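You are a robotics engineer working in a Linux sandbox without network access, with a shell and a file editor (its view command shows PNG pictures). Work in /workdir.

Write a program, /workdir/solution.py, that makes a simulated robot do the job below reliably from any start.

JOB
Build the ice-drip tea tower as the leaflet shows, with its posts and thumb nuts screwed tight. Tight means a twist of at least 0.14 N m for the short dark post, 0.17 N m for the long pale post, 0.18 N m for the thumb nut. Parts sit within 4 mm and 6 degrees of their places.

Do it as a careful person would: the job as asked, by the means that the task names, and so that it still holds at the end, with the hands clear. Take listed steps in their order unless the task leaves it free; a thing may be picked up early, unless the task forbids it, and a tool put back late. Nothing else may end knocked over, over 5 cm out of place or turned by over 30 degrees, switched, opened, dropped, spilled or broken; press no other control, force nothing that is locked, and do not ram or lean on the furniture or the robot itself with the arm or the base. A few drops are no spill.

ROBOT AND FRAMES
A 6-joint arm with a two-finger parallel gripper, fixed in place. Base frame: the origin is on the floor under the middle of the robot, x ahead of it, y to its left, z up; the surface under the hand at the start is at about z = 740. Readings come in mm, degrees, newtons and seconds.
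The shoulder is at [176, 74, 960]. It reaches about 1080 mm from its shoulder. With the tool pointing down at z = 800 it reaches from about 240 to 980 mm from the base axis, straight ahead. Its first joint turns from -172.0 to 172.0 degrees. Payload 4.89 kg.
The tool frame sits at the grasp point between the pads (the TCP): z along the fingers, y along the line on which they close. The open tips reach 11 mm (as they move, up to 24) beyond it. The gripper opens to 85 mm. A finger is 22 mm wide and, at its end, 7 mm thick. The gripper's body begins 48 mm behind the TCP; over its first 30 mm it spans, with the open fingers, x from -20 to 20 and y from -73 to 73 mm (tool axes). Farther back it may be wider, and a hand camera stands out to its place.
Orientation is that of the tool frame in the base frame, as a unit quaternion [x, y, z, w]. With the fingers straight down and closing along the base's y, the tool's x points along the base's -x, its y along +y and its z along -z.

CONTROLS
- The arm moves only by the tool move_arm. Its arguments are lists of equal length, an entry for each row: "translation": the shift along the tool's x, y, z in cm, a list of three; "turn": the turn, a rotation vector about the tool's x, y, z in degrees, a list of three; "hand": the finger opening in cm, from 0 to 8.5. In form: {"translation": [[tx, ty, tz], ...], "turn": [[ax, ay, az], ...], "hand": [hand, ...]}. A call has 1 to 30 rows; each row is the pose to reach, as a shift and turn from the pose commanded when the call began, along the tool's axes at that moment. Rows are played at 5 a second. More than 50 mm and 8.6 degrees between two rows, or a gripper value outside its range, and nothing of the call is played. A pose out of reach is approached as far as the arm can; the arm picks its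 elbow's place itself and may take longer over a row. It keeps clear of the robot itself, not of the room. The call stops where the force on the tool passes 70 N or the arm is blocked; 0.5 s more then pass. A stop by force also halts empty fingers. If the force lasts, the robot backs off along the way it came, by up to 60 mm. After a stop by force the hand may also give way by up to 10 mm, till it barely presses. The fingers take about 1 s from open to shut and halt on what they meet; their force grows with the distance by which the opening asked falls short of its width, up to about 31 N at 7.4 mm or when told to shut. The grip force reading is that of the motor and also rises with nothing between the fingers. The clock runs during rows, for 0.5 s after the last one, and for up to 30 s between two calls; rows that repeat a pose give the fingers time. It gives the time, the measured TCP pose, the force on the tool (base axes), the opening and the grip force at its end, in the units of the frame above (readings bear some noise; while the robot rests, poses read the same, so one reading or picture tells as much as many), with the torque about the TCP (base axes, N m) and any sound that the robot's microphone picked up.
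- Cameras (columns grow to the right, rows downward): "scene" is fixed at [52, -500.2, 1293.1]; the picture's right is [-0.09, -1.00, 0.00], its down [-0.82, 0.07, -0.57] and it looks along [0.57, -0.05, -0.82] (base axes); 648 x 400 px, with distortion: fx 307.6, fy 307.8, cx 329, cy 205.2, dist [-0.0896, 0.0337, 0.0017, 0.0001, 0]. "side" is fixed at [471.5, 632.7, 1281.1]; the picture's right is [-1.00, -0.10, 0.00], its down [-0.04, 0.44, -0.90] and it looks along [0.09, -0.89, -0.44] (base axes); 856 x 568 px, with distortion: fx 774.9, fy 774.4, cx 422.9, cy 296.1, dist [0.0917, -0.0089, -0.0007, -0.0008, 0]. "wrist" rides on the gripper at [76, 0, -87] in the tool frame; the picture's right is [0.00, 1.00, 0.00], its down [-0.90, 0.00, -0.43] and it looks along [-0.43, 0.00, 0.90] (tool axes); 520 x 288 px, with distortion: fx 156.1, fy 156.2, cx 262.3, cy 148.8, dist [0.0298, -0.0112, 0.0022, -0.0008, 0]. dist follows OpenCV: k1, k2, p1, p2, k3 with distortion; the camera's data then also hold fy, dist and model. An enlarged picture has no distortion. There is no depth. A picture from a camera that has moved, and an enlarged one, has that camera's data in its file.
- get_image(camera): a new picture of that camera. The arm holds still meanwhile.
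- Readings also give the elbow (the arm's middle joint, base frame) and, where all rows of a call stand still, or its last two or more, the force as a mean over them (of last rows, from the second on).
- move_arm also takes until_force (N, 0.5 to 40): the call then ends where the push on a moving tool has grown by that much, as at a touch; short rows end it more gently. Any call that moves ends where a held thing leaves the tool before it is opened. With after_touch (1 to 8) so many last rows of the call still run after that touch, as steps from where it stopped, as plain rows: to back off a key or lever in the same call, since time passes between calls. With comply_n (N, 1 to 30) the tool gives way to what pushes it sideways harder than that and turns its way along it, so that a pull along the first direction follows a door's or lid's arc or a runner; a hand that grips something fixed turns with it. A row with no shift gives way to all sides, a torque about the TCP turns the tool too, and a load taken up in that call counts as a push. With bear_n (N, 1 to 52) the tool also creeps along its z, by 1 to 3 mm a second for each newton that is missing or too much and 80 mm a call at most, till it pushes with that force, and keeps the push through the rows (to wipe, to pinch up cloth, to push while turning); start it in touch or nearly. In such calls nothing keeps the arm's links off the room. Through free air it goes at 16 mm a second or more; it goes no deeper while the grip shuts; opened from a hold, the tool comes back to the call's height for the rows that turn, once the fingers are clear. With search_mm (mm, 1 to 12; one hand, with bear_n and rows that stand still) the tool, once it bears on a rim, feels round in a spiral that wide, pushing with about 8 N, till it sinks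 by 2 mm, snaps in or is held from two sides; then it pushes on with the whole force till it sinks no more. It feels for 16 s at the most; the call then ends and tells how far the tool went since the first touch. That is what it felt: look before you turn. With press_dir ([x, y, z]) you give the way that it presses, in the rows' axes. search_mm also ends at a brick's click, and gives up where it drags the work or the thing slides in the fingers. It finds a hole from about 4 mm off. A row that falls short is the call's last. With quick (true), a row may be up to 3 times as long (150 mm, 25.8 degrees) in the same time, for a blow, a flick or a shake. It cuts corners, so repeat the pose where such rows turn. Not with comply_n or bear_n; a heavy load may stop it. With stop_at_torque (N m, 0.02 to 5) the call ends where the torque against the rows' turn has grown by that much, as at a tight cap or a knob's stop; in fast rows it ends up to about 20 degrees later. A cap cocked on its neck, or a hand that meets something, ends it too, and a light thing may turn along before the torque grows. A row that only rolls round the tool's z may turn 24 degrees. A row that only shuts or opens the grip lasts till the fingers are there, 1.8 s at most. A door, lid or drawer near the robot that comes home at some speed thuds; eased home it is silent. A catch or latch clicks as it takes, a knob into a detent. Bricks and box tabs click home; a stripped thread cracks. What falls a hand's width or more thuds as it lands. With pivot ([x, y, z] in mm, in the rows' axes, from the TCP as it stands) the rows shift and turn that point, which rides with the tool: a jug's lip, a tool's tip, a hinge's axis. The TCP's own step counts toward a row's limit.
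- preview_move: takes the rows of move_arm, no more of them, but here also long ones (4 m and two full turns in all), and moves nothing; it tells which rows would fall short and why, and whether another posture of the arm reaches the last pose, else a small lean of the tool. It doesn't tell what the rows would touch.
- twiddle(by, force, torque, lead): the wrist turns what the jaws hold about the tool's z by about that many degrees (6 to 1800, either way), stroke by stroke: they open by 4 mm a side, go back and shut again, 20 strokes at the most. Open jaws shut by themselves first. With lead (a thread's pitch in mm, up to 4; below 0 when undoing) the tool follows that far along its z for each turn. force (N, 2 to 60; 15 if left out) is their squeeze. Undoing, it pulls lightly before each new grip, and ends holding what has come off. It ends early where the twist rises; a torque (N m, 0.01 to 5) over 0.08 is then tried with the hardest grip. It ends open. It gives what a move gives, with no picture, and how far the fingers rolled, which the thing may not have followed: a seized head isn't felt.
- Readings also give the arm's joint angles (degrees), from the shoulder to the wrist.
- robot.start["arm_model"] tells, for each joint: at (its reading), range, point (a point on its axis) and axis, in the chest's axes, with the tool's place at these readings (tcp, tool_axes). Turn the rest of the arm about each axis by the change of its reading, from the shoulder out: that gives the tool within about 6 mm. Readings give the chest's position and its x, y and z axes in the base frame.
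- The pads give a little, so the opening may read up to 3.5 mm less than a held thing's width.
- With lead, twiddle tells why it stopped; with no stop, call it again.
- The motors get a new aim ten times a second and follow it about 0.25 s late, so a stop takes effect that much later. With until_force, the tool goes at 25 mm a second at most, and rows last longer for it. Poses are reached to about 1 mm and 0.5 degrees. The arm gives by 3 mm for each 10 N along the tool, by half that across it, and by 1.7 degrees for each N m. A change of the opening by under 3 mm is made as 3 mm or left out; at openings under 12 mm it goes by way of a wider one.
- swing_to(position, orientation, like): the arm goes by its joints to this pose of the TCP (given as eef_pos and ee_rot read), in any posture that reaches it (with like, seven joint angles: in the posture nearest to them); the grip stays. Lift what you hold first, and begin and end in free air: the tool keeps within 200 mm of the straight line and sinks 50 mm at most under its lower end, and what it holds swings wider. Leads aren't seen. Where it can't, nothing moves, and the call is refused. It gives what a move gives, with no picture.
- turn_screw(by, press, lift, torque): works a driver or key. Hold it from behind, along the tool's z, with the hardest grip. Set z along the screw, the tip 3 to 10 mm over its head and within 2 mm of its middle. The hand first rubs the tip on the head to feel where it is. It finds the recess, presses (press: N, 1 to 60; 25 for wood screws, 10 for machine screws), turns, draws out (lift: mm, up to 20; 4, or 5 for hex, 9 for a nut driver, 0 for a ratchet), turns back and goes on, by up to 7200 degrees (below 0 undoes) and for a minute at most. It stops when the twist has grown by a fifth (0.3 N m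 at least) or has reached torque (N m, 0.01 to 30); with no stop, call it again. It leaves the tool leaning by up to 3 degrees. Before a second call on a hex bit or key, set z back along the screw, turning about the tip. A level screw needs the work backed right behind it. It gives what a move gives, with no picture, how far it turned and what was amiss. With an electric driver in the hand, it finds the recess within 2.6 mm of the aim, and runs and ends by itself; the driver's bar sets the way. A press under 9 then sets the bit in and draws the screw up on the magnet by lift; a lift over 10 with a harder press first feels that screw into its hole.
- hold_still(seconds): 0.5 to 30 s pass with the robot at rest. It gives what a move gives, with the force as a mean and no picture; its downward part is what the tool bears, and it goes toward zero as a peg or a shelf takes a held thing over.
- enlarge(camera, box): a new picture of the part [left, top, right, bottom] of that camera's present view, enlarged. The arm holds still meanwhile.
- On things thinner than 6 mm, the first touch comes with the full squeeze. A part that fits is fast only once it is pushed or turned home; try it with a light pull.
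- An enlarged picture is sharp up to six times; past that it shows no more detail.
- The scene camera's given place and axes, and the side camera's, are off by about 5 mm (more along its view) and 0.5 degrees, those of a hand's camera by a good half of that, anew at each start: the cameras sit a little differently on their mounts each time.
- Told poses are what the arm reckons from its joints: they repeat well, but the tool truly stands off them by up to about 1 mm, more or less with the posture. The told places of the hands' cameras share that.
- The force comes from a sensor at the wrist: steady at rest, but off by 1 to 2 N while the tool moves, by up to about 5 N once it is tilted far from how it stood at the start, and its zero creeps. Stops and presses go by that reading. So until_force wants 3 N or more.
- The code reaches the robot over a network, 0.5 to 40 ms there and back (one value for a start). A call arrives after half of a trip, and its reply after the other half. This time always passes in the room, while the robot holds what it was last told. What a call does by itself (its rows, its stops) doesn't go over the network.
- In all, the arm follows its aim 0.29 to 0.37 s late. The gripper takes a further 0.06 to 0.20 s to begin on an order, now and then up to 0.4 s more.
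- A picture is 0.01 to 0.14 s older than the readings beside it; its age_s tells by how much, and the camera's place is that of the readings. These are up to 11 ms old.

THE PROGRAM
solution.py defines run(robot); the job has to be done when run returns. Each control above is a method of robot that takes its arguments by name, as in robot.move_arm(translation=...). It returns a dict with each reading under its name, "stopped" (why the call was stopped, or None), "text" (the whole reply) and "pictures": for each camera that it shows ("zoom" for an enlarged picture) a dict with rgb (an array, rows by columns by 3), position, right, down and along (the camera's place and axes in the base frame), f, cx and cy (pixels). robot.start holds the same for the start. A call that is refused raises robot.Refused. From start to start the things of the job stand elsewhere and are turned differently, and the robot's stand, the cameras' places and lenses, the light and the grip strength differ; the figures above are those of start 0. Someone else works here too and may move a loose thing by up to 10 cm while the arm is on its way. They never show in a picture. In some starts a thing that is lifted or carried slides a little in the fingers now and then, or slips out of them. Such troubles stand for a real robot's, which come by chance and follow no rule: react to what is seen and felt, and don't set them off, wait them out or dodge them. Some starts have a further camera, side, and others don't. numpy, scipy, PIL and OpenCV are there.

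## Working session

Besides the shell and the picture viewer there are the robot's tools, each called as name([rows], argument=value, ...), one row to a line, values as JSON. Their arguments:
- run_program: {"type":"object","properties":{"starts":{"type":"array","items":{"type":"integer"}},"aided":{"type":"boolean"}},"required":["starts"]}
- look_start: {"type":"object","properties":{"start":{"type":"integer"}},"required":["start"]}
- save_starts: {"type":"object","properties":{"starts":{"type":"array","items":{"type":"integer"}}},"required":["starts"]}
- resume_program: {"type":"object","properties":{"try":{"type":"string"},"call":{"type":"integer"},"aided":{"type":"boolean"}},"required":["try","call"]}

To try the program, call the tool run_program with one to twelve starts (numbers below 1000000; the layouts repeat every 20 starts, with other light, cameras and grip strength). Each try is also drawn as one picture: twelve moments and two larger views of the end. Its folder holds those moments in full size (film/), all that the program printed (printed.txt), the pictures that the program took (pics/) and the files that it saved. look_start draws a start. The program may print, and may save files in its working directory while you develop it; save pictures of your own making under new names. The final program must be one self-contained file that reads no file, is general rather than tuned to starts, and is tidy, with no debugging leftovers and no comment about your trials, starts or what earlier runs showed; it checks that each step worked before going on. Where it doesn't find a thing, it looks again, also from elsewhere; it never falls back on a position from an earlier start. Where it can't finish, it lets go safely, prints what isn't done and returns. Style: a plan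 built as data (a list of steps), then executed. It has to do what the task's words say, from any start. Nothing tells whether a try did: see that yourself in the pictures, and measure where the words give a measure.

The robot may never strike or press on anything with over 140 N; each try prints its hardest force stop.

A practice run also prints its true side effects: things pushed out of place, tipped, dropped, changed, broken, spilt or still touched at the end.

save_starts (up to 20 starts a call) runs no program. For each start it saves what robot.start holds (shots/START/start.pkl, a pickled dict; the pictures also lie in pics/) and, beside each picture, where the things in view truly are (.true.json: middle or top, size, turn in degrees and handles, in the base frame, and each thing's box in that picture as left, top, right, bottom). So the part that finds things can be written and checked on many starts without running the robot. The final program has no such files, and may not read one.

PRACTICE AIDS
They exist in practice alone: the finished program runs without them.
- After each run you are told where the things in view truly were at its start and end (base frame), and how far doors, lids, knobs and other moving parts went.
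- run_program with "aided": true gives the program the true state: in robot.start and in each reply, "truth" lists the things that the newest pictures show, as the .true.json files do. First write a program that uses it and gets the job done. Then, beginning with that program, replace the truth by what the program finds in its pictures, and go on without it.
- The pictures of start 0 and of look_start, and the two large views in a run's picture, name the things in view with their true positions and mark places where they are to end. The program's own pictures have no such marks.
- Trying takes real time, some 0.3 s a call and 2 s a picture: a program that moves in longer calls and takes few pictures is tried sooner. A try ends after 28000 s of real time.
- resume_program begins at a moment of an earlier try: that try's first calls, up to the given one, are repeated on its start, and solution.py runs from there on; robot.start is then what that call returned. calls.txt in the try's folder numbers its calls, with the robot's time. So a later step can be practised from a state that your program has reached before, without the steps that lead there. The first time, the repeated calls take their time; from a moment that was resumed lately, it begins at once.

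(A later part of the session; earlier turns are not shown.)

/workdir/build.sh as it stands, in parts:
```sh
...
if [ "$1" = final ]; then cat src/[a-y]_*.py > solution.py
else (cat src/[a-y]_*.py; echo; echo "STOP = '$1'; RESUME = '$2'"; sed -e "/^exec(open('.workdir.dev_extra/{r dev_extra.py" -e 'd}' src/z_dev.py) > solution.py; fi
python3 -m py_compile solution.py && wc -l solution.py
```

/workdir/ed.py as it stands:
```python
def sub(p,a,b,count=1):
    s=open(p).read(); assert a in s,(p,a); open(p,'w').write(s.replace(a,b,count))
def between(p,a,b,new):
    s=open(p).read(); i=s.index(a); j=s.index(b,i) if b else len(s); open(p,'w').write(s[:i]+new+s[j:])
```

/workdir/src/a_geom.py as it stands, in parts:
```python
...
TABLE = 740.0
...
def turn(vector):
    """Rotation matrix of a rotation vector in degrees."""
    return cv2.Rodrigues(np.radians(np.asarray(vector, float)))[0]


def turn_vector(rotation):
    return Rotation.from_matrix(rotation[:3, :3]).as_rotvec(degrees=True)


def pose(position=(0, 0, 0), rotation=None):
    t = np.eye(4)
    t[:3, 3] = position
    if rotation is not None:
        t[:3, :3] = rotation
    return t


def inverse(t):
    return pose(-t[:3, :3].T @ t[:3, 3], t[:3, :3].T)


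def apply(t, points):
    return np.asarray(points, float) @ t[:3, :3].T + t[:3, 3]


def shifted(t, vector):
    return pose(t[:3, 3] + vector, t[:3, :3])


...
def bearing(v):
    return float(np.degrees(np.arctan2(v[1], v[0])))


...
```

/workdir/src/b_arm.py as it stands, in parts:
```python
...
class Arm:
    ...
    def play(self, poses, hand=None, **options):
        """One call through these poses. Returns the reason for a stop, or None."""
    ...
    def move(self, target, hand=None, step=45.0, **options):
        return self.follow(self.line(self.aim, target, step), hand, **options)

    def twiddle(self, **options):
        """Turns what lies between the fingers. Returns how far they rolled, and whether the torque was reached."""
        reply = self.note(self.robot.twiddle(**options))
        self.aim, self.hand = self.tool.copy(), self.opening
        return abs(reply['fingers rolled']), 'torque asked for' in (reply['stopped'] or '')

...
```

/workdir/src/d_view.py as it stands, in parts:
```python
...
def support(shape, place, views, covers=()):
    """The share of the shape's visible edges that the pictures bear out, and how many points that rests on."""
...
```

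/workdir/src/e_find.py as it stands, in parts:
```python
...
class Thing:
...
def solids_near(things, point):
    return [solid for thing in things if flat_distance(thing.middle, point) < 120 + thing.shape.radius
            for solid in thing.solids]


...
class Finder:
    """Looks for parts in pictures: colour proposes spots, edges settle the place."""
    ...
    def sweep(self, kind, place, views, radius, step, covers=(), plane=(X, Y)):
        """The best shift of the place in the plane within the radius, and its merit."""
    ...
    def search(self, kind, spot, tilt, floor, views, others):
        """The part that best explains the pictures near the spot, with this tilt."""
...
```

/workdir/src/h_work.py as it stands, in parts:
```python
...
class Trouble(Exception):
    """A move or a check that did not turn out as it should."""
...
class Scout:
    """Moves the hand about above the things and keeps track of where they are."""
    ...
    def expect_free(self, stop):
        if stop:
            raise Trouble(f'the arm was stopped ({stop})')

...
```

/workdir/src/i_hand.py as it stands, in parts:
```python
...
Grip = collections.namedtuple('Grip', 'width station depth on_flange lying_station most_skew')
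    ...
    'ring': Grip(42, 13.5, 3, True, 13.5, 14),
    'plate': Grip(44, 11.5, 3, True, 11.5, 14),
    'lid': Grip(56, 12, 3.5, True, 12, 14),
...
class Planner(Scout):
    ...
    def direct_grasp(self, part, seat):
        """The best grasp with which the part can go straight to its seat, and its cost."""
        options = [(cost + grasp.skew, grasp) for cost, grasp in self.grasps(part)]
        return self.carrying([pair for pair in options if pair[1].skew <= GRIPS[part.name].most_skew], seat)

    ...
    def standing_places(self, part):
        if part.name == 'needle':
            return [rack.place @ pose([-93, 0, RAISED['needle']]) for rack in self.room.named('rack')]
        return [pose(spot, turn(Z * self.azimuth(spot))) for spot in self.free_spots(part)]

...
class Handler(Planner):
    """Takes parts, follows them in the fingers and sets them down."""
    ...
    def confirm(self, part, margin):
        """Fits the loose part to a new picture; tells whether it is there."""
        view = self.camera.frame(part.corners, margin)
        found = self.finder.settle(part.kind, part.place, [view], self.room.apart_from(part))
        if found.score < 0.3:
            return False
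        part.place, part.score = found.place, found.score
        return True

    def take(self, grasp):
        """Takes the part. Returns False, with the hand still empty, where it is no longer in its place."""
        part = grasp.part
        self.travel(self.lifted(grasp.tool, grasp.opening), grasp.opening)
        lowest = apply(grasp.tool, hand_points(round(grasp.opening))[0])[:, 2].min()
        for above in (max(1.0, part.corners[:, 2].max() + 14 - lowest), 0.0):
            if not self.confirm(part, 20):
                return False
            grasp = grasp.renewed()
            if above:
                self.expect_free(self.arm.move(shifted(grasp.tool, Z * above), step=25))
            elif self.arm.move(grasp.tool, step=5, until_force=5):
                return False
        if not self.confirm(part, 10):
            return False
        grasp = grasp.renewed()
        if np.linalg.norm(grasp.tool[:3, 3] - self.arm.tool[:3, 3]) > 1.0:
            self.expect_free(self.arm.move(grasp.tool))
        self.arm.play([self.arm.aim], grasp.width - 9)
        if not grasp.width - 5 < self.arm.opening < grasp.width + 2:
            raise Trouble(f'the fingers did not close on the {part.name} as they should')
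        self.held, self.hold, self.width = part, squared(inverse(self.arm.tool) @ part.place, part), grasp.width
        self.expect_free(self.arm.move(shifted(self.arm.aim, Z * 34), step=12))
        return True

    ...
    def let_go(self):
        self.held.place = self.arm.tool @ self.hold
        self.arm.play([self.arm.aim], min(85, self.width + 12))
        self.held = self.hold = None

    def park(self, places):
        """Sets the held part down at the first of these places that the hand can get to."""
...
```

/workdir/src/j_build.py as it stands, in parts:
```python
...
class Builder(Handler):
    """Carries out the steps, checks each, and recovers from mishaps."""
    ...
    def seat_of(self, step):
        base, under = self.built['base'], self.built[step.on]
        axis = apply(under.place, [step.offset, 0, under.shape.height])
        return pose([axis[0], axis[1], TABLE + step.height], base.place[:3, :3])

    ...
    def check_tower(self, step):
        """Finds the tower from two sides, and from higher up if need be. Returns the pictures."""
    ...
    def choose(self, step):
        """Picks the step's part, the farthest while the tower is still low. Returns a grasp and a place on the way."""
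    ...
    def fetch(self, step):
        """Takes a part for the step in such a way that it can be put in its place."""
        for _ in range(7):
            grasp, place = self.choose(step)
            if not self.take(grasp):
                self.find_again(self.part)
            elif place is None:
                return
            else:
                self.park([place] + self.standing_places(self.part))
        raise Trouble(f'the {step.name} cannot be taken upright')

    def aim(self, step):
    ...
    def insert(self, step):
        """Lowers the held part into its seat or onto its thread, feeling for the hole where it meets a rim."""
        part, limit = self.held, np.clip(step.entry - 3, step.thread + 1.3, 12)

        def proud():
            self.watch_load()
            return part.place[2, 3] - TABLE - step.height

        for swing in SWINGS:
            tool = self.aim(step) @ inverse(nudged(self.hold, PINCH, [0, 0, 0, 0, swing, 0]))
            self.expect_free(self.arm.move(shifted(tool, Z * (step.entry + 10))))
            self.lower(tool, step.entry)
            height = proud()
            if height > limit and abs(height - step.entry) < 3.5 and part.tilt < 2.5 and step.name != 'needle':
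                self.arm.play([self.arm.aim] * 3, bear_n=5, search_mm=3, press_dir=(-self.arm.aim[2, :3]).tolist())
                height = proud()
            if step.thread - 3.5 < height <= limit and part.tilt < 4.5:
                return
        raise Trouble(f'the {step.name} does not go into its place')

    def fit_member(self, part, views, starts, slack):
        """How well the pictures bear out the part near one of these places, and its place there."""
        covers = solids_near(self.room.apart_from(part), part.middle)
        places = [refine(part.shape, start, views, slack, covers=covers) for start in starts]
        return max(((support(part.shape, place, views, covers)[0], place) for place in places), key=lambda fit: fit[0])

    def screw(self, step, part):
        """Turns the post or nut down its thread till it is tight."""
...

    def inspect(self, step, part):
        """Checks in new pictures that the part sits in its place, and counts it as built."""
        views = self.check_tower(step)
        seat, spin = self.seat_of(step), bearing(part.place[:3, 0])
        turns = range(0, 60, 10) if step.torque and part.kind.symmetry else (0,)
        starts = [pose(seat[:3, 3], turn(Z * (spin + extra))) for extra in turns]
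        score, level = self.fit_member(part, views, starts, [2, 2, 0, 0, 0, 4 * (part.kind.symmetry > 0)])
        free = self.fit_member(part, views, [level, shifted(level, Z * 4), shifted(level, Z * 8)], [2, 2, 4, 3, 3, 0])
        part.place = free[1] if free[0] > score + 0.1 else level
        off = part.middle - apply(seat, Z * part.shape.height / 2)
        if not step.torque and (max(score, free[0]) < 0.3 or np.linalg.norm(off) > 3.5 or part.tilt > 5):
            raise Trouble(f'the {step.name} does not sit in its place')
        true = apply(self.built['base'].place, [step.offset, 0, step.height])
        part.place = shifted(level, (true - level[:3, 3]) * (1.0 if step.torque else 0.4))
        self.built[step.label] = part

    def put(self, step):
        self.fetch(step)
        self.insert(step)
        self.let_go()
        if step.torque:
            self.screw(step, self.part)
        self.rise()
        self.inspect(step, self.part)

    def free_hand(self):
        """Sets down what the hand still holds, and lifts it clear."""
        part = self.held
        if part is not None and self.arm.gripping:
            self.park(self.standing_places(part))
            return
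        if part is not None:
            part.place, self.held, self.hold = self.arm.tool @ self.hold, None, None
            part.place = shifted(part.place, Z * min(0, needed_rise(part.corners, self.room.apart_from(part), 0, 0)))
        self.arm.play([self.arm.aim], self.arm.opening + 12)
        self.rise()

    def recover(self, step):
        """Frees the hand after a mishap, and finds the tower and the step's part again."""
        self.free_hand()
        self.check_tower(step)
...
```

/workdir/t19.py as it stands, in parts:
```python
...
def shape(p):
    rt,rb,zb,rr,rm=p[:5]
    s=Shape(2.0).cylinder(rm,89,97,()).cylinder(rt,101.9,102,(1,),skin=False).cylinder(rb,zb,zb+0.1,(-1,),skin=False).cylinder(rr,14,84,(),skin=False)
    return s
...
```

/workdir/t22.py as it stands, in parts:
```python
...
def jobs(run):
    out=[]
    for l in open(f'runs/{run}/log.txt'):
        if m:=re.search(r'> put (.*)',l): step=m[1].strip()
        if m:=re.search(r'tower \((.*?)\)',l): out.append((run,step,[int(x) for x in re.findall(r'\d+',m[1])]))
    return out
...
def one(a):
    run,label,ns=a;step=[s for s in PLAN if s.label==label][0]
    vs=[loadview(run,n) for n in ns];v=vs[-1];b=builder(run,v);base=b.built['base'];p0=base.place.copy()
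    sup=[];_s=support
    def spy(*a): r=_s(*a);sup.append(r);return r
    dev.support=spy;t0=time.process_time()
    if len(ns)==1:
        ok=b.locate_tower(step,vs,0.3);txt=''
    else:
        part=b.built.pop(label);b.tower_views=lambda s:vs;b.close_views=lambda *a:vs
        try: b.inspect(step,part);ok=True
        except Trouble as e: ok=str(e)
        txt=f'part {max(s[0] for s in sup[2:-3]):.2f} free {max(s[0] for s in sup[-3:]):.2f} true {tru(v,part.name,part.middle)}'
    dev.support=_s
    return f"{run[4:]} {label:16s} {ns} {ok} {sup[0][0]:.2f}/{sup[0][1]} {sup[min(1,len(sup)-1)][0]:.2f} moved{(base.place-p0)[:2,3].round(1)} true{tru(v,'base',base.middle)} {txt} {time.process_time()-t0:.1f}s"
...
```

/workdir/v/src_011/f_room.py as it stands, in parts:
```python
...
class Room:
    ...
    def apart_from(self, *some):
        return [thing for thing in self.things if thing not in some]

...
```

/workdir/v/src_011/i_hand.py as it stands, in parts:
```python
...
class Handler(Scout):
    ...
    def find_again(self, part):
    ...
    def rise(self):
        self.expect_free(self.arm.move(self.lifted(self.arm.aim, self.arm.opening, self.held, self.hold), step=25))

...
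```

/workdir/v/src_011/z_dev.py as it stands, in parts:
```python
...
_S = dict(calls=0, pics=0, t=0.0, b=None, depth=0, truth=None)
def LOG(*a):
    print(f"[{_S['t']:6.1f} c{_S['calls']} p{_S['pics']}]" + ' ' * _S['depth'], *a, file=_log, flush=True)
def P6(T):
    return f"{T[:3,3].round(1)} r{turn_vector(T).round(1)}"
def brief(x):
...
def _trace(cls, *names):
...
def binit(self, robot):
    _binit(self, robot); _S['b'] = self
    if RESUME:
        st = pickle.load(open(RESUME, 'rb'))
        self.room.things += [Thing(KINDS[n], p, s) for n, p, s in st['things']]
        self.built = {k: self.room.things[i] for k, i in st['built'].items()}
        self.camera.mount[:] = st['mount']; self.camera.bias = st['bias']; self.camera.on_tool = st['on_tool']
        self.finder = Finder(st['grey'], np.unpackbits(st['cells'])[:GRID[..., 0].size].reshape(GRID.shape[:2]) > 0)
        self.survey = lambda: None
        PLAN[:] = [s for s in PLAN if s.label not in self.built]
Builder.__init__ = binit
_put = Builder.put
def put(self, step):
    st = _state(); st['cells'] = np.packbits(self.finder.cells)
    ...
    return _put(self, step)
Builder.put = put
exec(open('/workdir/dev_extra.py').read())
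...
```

View /workdir/v/a.png

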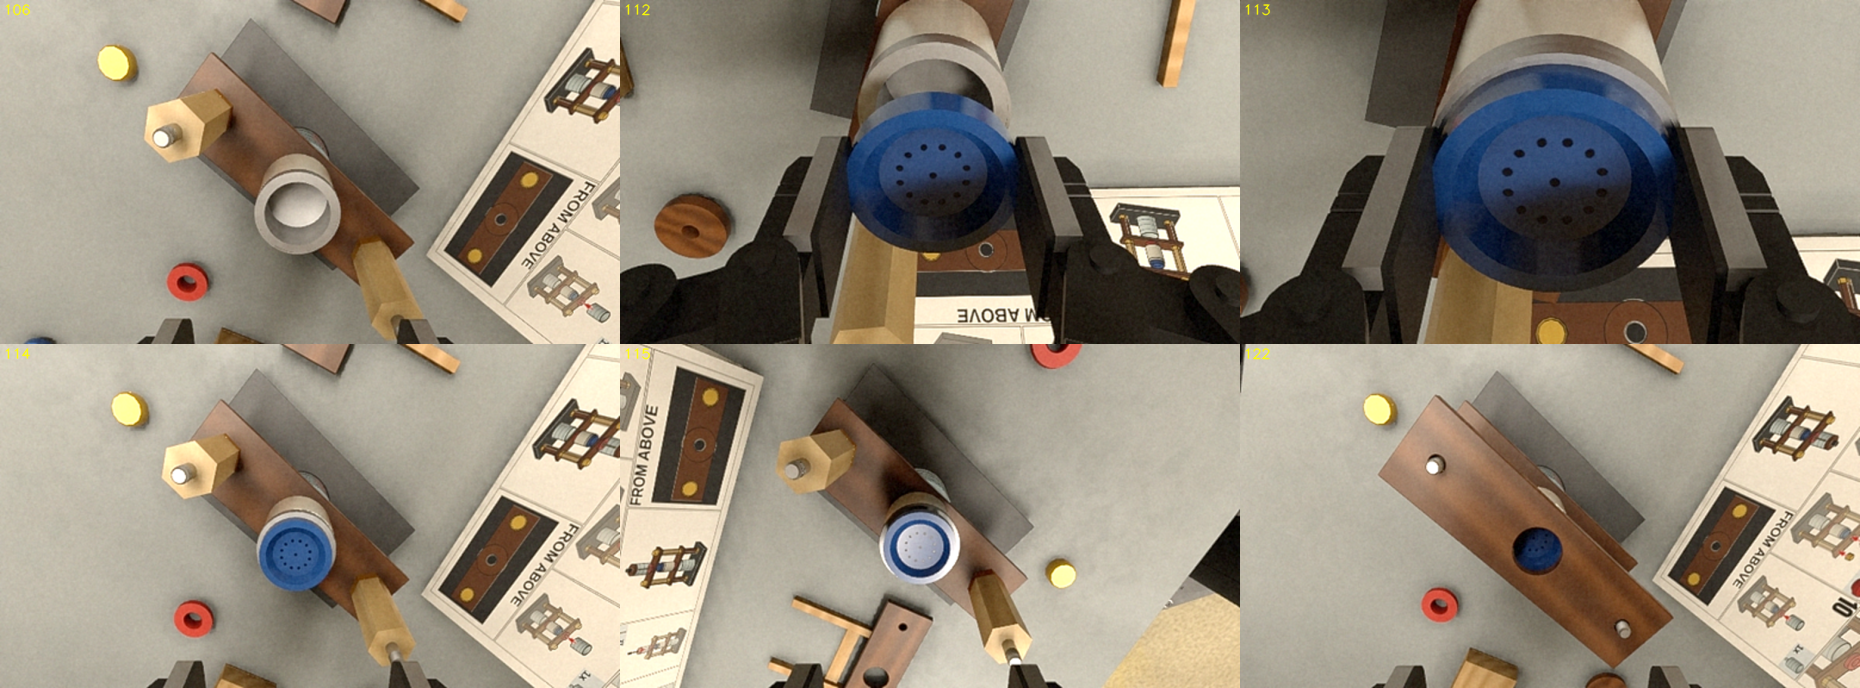

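```bash
cd /workdir && python3 - <<'E'
from ed import *
between('src/j_build.py','    def inspect(','    def free_hand(','''    def inspect(self, step, part):
        """Checks in new pictures that the part sits in its seat. Returns the shift that would centre it there."""
        views = self.check_tower(step)
        seat, covers = self.seat_of(step), solids_near(self.room.apart_from(part), part.middle)
        turns = range(0, 60, 10) if step.torque and part.kind.symmetry else (0,)
        starts = [pose(seat[:3, 3], turn(Z * (bearing(part.place[:3, 0]) + extra))) for extra in turns]
        starts.append(self.finder.sweep(part.kind, starts[0], views, 6, 1.5, covers)[0])
        score, level = self.fit_member(part, views, starts, [2, 2, 0, 0, 0, 4 * (part.kind.symmetry > 0)])
        free = self.fit_member(part, views, [shifted(level, Z * up) for up in (0, 4, 8)], [2, 2, 4, 3, 3, 0])
        part.place = free[1] if free[0] > score + 0.12 and not step.torque else level
        off = apply(self.built['base'].place, [step.offset, 0, step.height + part.shape.height / 2]) - part.middle
        if not step.torque and (max(score, free[0]) < 0.3 or abs(off[2]) > 3 or np.hypot(*off[:2]) > 6 or part.tilt > 5):
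            raise Trouble(f'the {step.name} does not sit in its place')
        part.place = level
        return (apply(self.built['base'].place, [step.offset, 0, step.height]) - level[:3, 3])

    def centre(self, step, part, shift):
        """Shifts a seated part within its play."""
        grasp = self.direct_grasp(part, self.seat_of(step))[0]
        if grasp is not None and self.take(grasp):
            self.arm.move(shifted(self.arm.aim, shift), step=1)
            self.let_go()
        self.rise()

    def put(self, step):
        self.fetch(step)
        part = self.held
        self.insert(step)
        self.let_go()
        if step.torque:
            self.screw(step, part)
        self.rise()
        shift = self.inspect(step, part)
        if np.linalg.norm(shift) > 2.5 and not step.torque:
            self.centre(step, part, shift)
            shift = self.inspect(step, part)
        part.place = shifted(part.place, shift * (1.0 if step.torque else 0.4))
        self.built[step.label] = part

''')
sub('src/j_build.py',"        return (apply(self.built['base'].place, [step.offset, 0, step.height]) - level[:3, 3])","        return apply(self.built['base'].place, [step.offset, 0, step.height]) - level[:3, 3]")
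sub('src/j_build.py',"""                self.find_again(self.part)
            elif place is None:
                return
            else:
                self.park([place] + self.standing_places(self.part))
""","""                self.find_again(self.part)
                continue
            self.expect_free(self.arm.move(shifted(self.arm.aim, Z * 34), step=12))
            if place is None:
                return
            self.park([place] + self.standing_places(self.part))
""")
sub('src/i_hand.py',"""        self.expect_free(self.arm.move(shifted(self.arm.aim, Z * 34), step=12))
        return True""","""        return True""")
sub('src/i_hand.py',"""        self.held.place = self.arm.tool @ self.hold
        self.arm.play([self.arm.aim], min(85, self.width + 12))
""","""        self.held.place = self.arm.tool @ self.hold
        for gap in (2, 12):
            self.arm.play([self.arm.aim], self.width + gap)
""")
sub('src/i_hand.py',"Grip(44, 11.5, 3, True","Grip(44, 11.5, 2.5, True")
E
cat > dev_extra.py <<'E'
def true_of(part):
    c = [t for t in _S['truth'] or () if t['name'].endswith(part.name) and np.linalg.norm(t['centre'] - part.middle) < 25]
    return (f"TRUE d{(c[0]['centre'] - part.middle).round(1)} tilt{c[0]['tilt']}") if c else ''
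_watch = Handler.watch_load
def watch(self, *a):
    h = self.hold.copy(); r = _watch(self, *a); c = apply(inverse(h), Z * 15)
    LOG('  track', brief(r), 'change', (apply(self.hold, c) - Z * 15).round(1), turn_vector(self.hold @ inverse(h))[:2].round(1), 'sup', brief(support(self.held.shape, self.held.place, [r], solids_near(self.room.apart_from(self.held), self.held.middle))[0]), f'z{self.held.place[2,3]-TABLE:.1f} tilt{self.held.tilt:.1f}', true_of(self.held)); return r
Handler.watch_load = watch
_confirm = Handler.confirm
def confirm(self, part, *a):
    p = part.place.copy(); m = part.middle; r = _confirm(self, part, *a)
    LOG('  confirm', 'view%d' % _S['pics'], r, brief(part), 'moved', (part.middle - m).round(1), turn_vector(part.place @ inverse(p))[2].round(1), true_of(part)); return r
Handler.confirm = confirm
_ct = Builder.locate_tower
def ct(self, step, views, *a):
    p = self.built['base'].place.copy(); r = _ct(self, step, views, *a); b = self.built['base']
    LOG('  tower', brief(views), r, 'base moved', (b.place - p)[:2, 3].round(1), turn_vector(b.place @ inverse(p))[2].round(2), true_of(b)); return r
Builder.locate_tower = ct
_fm = Builder.fit_member
def fm(self, part, views, *a):
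    r = _fm(self, part, views, *a); b = self.built['base']; t = Thing(part.kind, r[1])
    LOG('  member', brief(views), part.name, brief(r[0]), 'on base', apply(inverse(b.place), r[1][:3, 3]).round(1), f'tilt{t.tilt:.1f}', true_of(t)); return r
Builder.fit_member = fm
_sv = Scout.survey
def sv(self):
    r = _sv(self); LOG('mount', P6(self.camera.mount), 'bias', self.camera.bias)
    for t in self.room.things: LOG('   ', brief(t))
    return r
Scout.survey = sv
_lo = Finder.locate
def lo(self, kind, views, *a):
    r = _lo(self, kind, views, *a); LOG('  locate', kind.name, brief(views), brief(r), true_of(r) if r else ''); return r
Finder.locate = lo
_tinit = Trouble.__init__
def tinit(self, *a):
    _tinit(self, *a); LOG('!! TROUBLE', *a)
Trouble.__init__ = tinit
_trace(Builder, 'put', 'take', 'park', 'screw', 'insert', 'choose', 'find_again', 'survey', 'scan_table', 'recover', 'centre', 'look_for')
if os.path.exists('/workdir/inject.py') and RESUME: exec(open('/workdir/inject.py').read())
E
python3 - <<'E'
from ed import *
sub('src/z_dev.py',"self.survey = lambda: None","self.survey = lambda: self.built['base']")
sub('src/z_dev.py',"""_put = Builder.put
def put(self, step):""","""_put = Builder.carry_out
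def put(self, step):""")
sub('src/z_dev.py',"Builder.put = put","Builder.carry_out = put")
E
sed -i "s/^        part=b.built.pop(label)/        part=b.built.pop(label)/" t22.py; OMP_NUM_THREADS=1 python3 t22.py 011_start26 | grep part | sed -e 's/  */ /g' -e 's/start//' | cut -c1-150; ./build.sh; cat > lg.sh <<'E'
#!/bin/bash
# lg.sh RUN : only the noteworthy lines
python3 - "$@" <<'P'
import sys,re
for run in sys.argv[1:]:
    print('==',run);step=''
    for l in open(f'/workdir/runs/{run}/log.txt'):
        s=re.sub(r' +',' ',re.sub(r'^\[ *(\d+)\.\d (c\d+) p\d+\] +',r'\1 \2 ',l.rstrip()))
        if m:=re.search(r'> put (.*)',l): step=m[1].strip();continue
        nums=lambda t:[abs(float(x)) for x in t.split()]
        show=any(k in l for k in ('TROUBLE','> recover','> centre','> find_again','locate ','Error','File ','search_mm','left the tool',' False','thud','crack','blocked'))
        if (m:=re.search(r'TRUE d\[(.*?)\]',l)) and max(nums(m[1]))>2.2: show=True
        if m:=re.search(r'change \[(.*?)\] \[(.*?)\] sup (\S+)',l): show|=max(nums(m[1]))>2 or max(nums(m[2]))>2 or float(m[3])<0.5
        if m:=re.search(r'base moved \[(.*?)\] (\S+)',l): show|=max(nums(m[1]))>5
        if m:=re.search(r'member \S+ [a-z ]+ (\S+) on base',l): show|=float(m[1])<0.55
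        if m:=re.search(r'confirm.* s(0\.\d+)>',l): show|=float(m[1])<0.42
        if m:=re.search(r'< choose.*lean(-?\d+) skew(\d+)',l): show|=int(m[2])>14 and 'dark' not in step
        if 'twiddle' in l: show='stopped' in l and 'torque asked' not in l or "-1800" in l
        if show:
            s=re.sub(r"\{'bear_n.*?\} ",'SEARCH ',s).replace('it sank and bears again, or is held from two sides','sank')
            print(f'{step[:12]}:',s[:190])
P
E
```

```text
26 first dark post [30, 31] True 0.40/338 0.88 moved[-4. -2.4] true[ 0.3 -0.1 0.5] part 0.75 free 0.76 true [ 0.5 -0.8 0.5] 0.4s
26 second dark post [44, 45] True 0.72/576 0.72 moved[ 0.6 -1.5] true[ 0.1 -0.5 0.5] part 0.69 free 0.69 true [-0.3 -0.6 0.5] 0.4s
26 beaker [52, 53] True 0.58/763 0.58 moved[0.5 0.3] true[ 0.1 -0.5 0.5] part 0.74 free 0.74 true [-0.2 -1. 0. ] 0.4s
26 lower shelf [60, 61] True 0.71/266 0.71 moved[ 0.2 -0.1] true[ 0.1 -0.6 0.5] part 0.82 free 0.84 true [ 0.2 -0. 0. ] 0.4s
26 first pale post [69, 70] True 0.76/674 0.76 moved[0.4 0.1] true[ 0.1 -0.8 0.5] part 0.80 free 0.80 true None 0.5s
26 second pale post [78, 79] True 0.77/917 0.77 moved[ 0.8 -0. ] true[ 0.3 -0.8 0.5] part 0.70 free 0.70 true [ 0.5 -0.5 0.5] 0.5s
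26 lower ring [86, 87] True 0.75/1123 0.75 moved[0.1 0.2] true[ 0.3 -0.7 0.5] part 0.95 free 0.95 true [0.4 0.1 0. ] 0.4s
26 leaf funnel [94, 95] True 0.73/1097 0.73 moved[0.3 0.3] true[ 0.3 -0.9 0.5] part 0.89 free 0.90 true [ 0.3 -0. 0. ] 0.5s
26 basket [106, 107] True 0.72/1186 0.72 moved[ 0.2 -0. ] true[ 0.3 -0.8 0.5] part 0.89 free 0.89 true [ 0.2 -0.5 0. ] 0.5s
26 drip plate [114, 115] True 0.67/1373 0.67 moved[ 0.2 -0.3] true[ 0.4 -0.8 0.5] part 0.83 free 0.83 true [ 0.3 -0. 0. ] 0.6s
26 upper shelf [122, 123] True 0.70/478 0.70 moved[ 0.1 -0.4] true[ 0.3 -0.5 0.5] part 0.86 free 0.86 true [ 0.1 -0.8 0. ] 0.6s
26 first nut [131, 132] True 0.74/859 0.74 moved[0.3 0.6] true[ 0.3 -1.3 0.5] part 0.89 free 0.88 true [-0. 0. -0.5] 0.6s
26 second nut [140, 141] True 0.25/951 0.78 moved[-5.9 -8.7] true[ 0.5 -1.6 0.5] part 0.84 free 0.85 true None 0.7s
1991 solution.py
```

```bash
cd /workdir && ls && wc -l src/*.py solution.py && cat build.sh && cat lg.sh
```

```text
__pycache__
all5.sh
build.sh
dev.py
dev_extra.py
ed.py
exp_collect.py
lg.sh
meas.py
mont.py
pics
runs
sh.py
shots
solution.py
src
start0
t1.py
t10.py
t11.py
t12.py
t13.py
t14.py
t15.py
t16.py
t17.py
t18.py
t19.py
t2.py
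t20.py
t21.py
t22.py
t3.py
t4.py
t5.py
t6.py
t7.py
t8.py
t9.py
tt.py
v
x1.py
x2.py
xb.sh
    74 src/a_geom.py
   138 src/b_arm.py
   209 src/c_shapes.py
   192 src/d_view.py
   331 src/e_find.py
   107 src/f_room.py
    48 src/g_eyes.py
   145 src/h_work.py
   324 src/i_hand.py
   287 src/j_build.py
    96 src/z_dev.py
  1991 solution.py
  3942 total
#!/bin/bash
# build.sh [final] | build.sh [STOP label] [RESUME file]
cd /workdir
if [ "$1" = final ]; then cat src/[a-y]_*.py > solution.py
else (cat src/[a-y]_*.py; echo; echo "STOP = '$1'; RESUME = '$2'"; sed -e "/^exec(open('.workdir.dev_extra/{r dev_extra.py" -e 'd}' src/z_dev.py) > solution.py; fi
python3 -m py_compile solution.py && wc -l solution.py
#!/bin/bash
# lg.sh RUN : only the noteworthy lines
python3 - "$@" <<'P'
import sys,re
for run in sys.argv[1:]:
    print('==',run);step=''
    for l in open(f'/workdir/runs/{run}/log.txt'):
        s=re.sub(r' +',' ',re.sub(r'^\[ *(\d+)\.\d (c\d+) p\d+\] +',r'\1 \2 ',l.rstrip()))
        if m:=re.search(r'> put (.*)',l): step=m[1].strip();continue
        nums=lambda t:[abs(float(x)) for x in t.split()]
        show=any(k in l for k in ('TROUBLE','> recover','> centre','> find_again','locate ','Error','File ','search_mm','left the tool',' False','thud','crack','blocked'))
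        if (m:=re.search(r'TRUE d\[(.*?)\]',l)) and max(nums(m[1]))>2.2: show=True
        if m:=re.search(r'change \[(.*?)\] \[(.*?)\] sup (\S+)',l): show|=max(nums(m[1]))>2 or max(nums(m[2]))>2 or float(m[3])<0.5
        if m:=re.search(r'base moved \[(.*?)\] (\S+)',l): show|=max(nums(m[1]))>5
        if m:=re.search(r'member \S+ [a-z ]+ (\S+) on base',l): show|=float(m[1])<0.55
        if m:=re.search(r'confirm.* s(0\.\d+)>',l): show|=float(m[1])<0.42
        if m:=re.search(r'< choose.*lean(-?\d+) skew(\d+)',l): show|=int(m[2])>14 and 'dark' not in step
        if 'twiddle' in l: show='stopped' in l and 'torque asked' not in l or "-1800" in l
        if show:
            s=re.sub(r"\{'bear_n.*?\} ",'SEARCH ',s).replace('it sank and bears again, or is held from two sides','sank')
            print(f'{step[:12]}:',s[:190])
P
```

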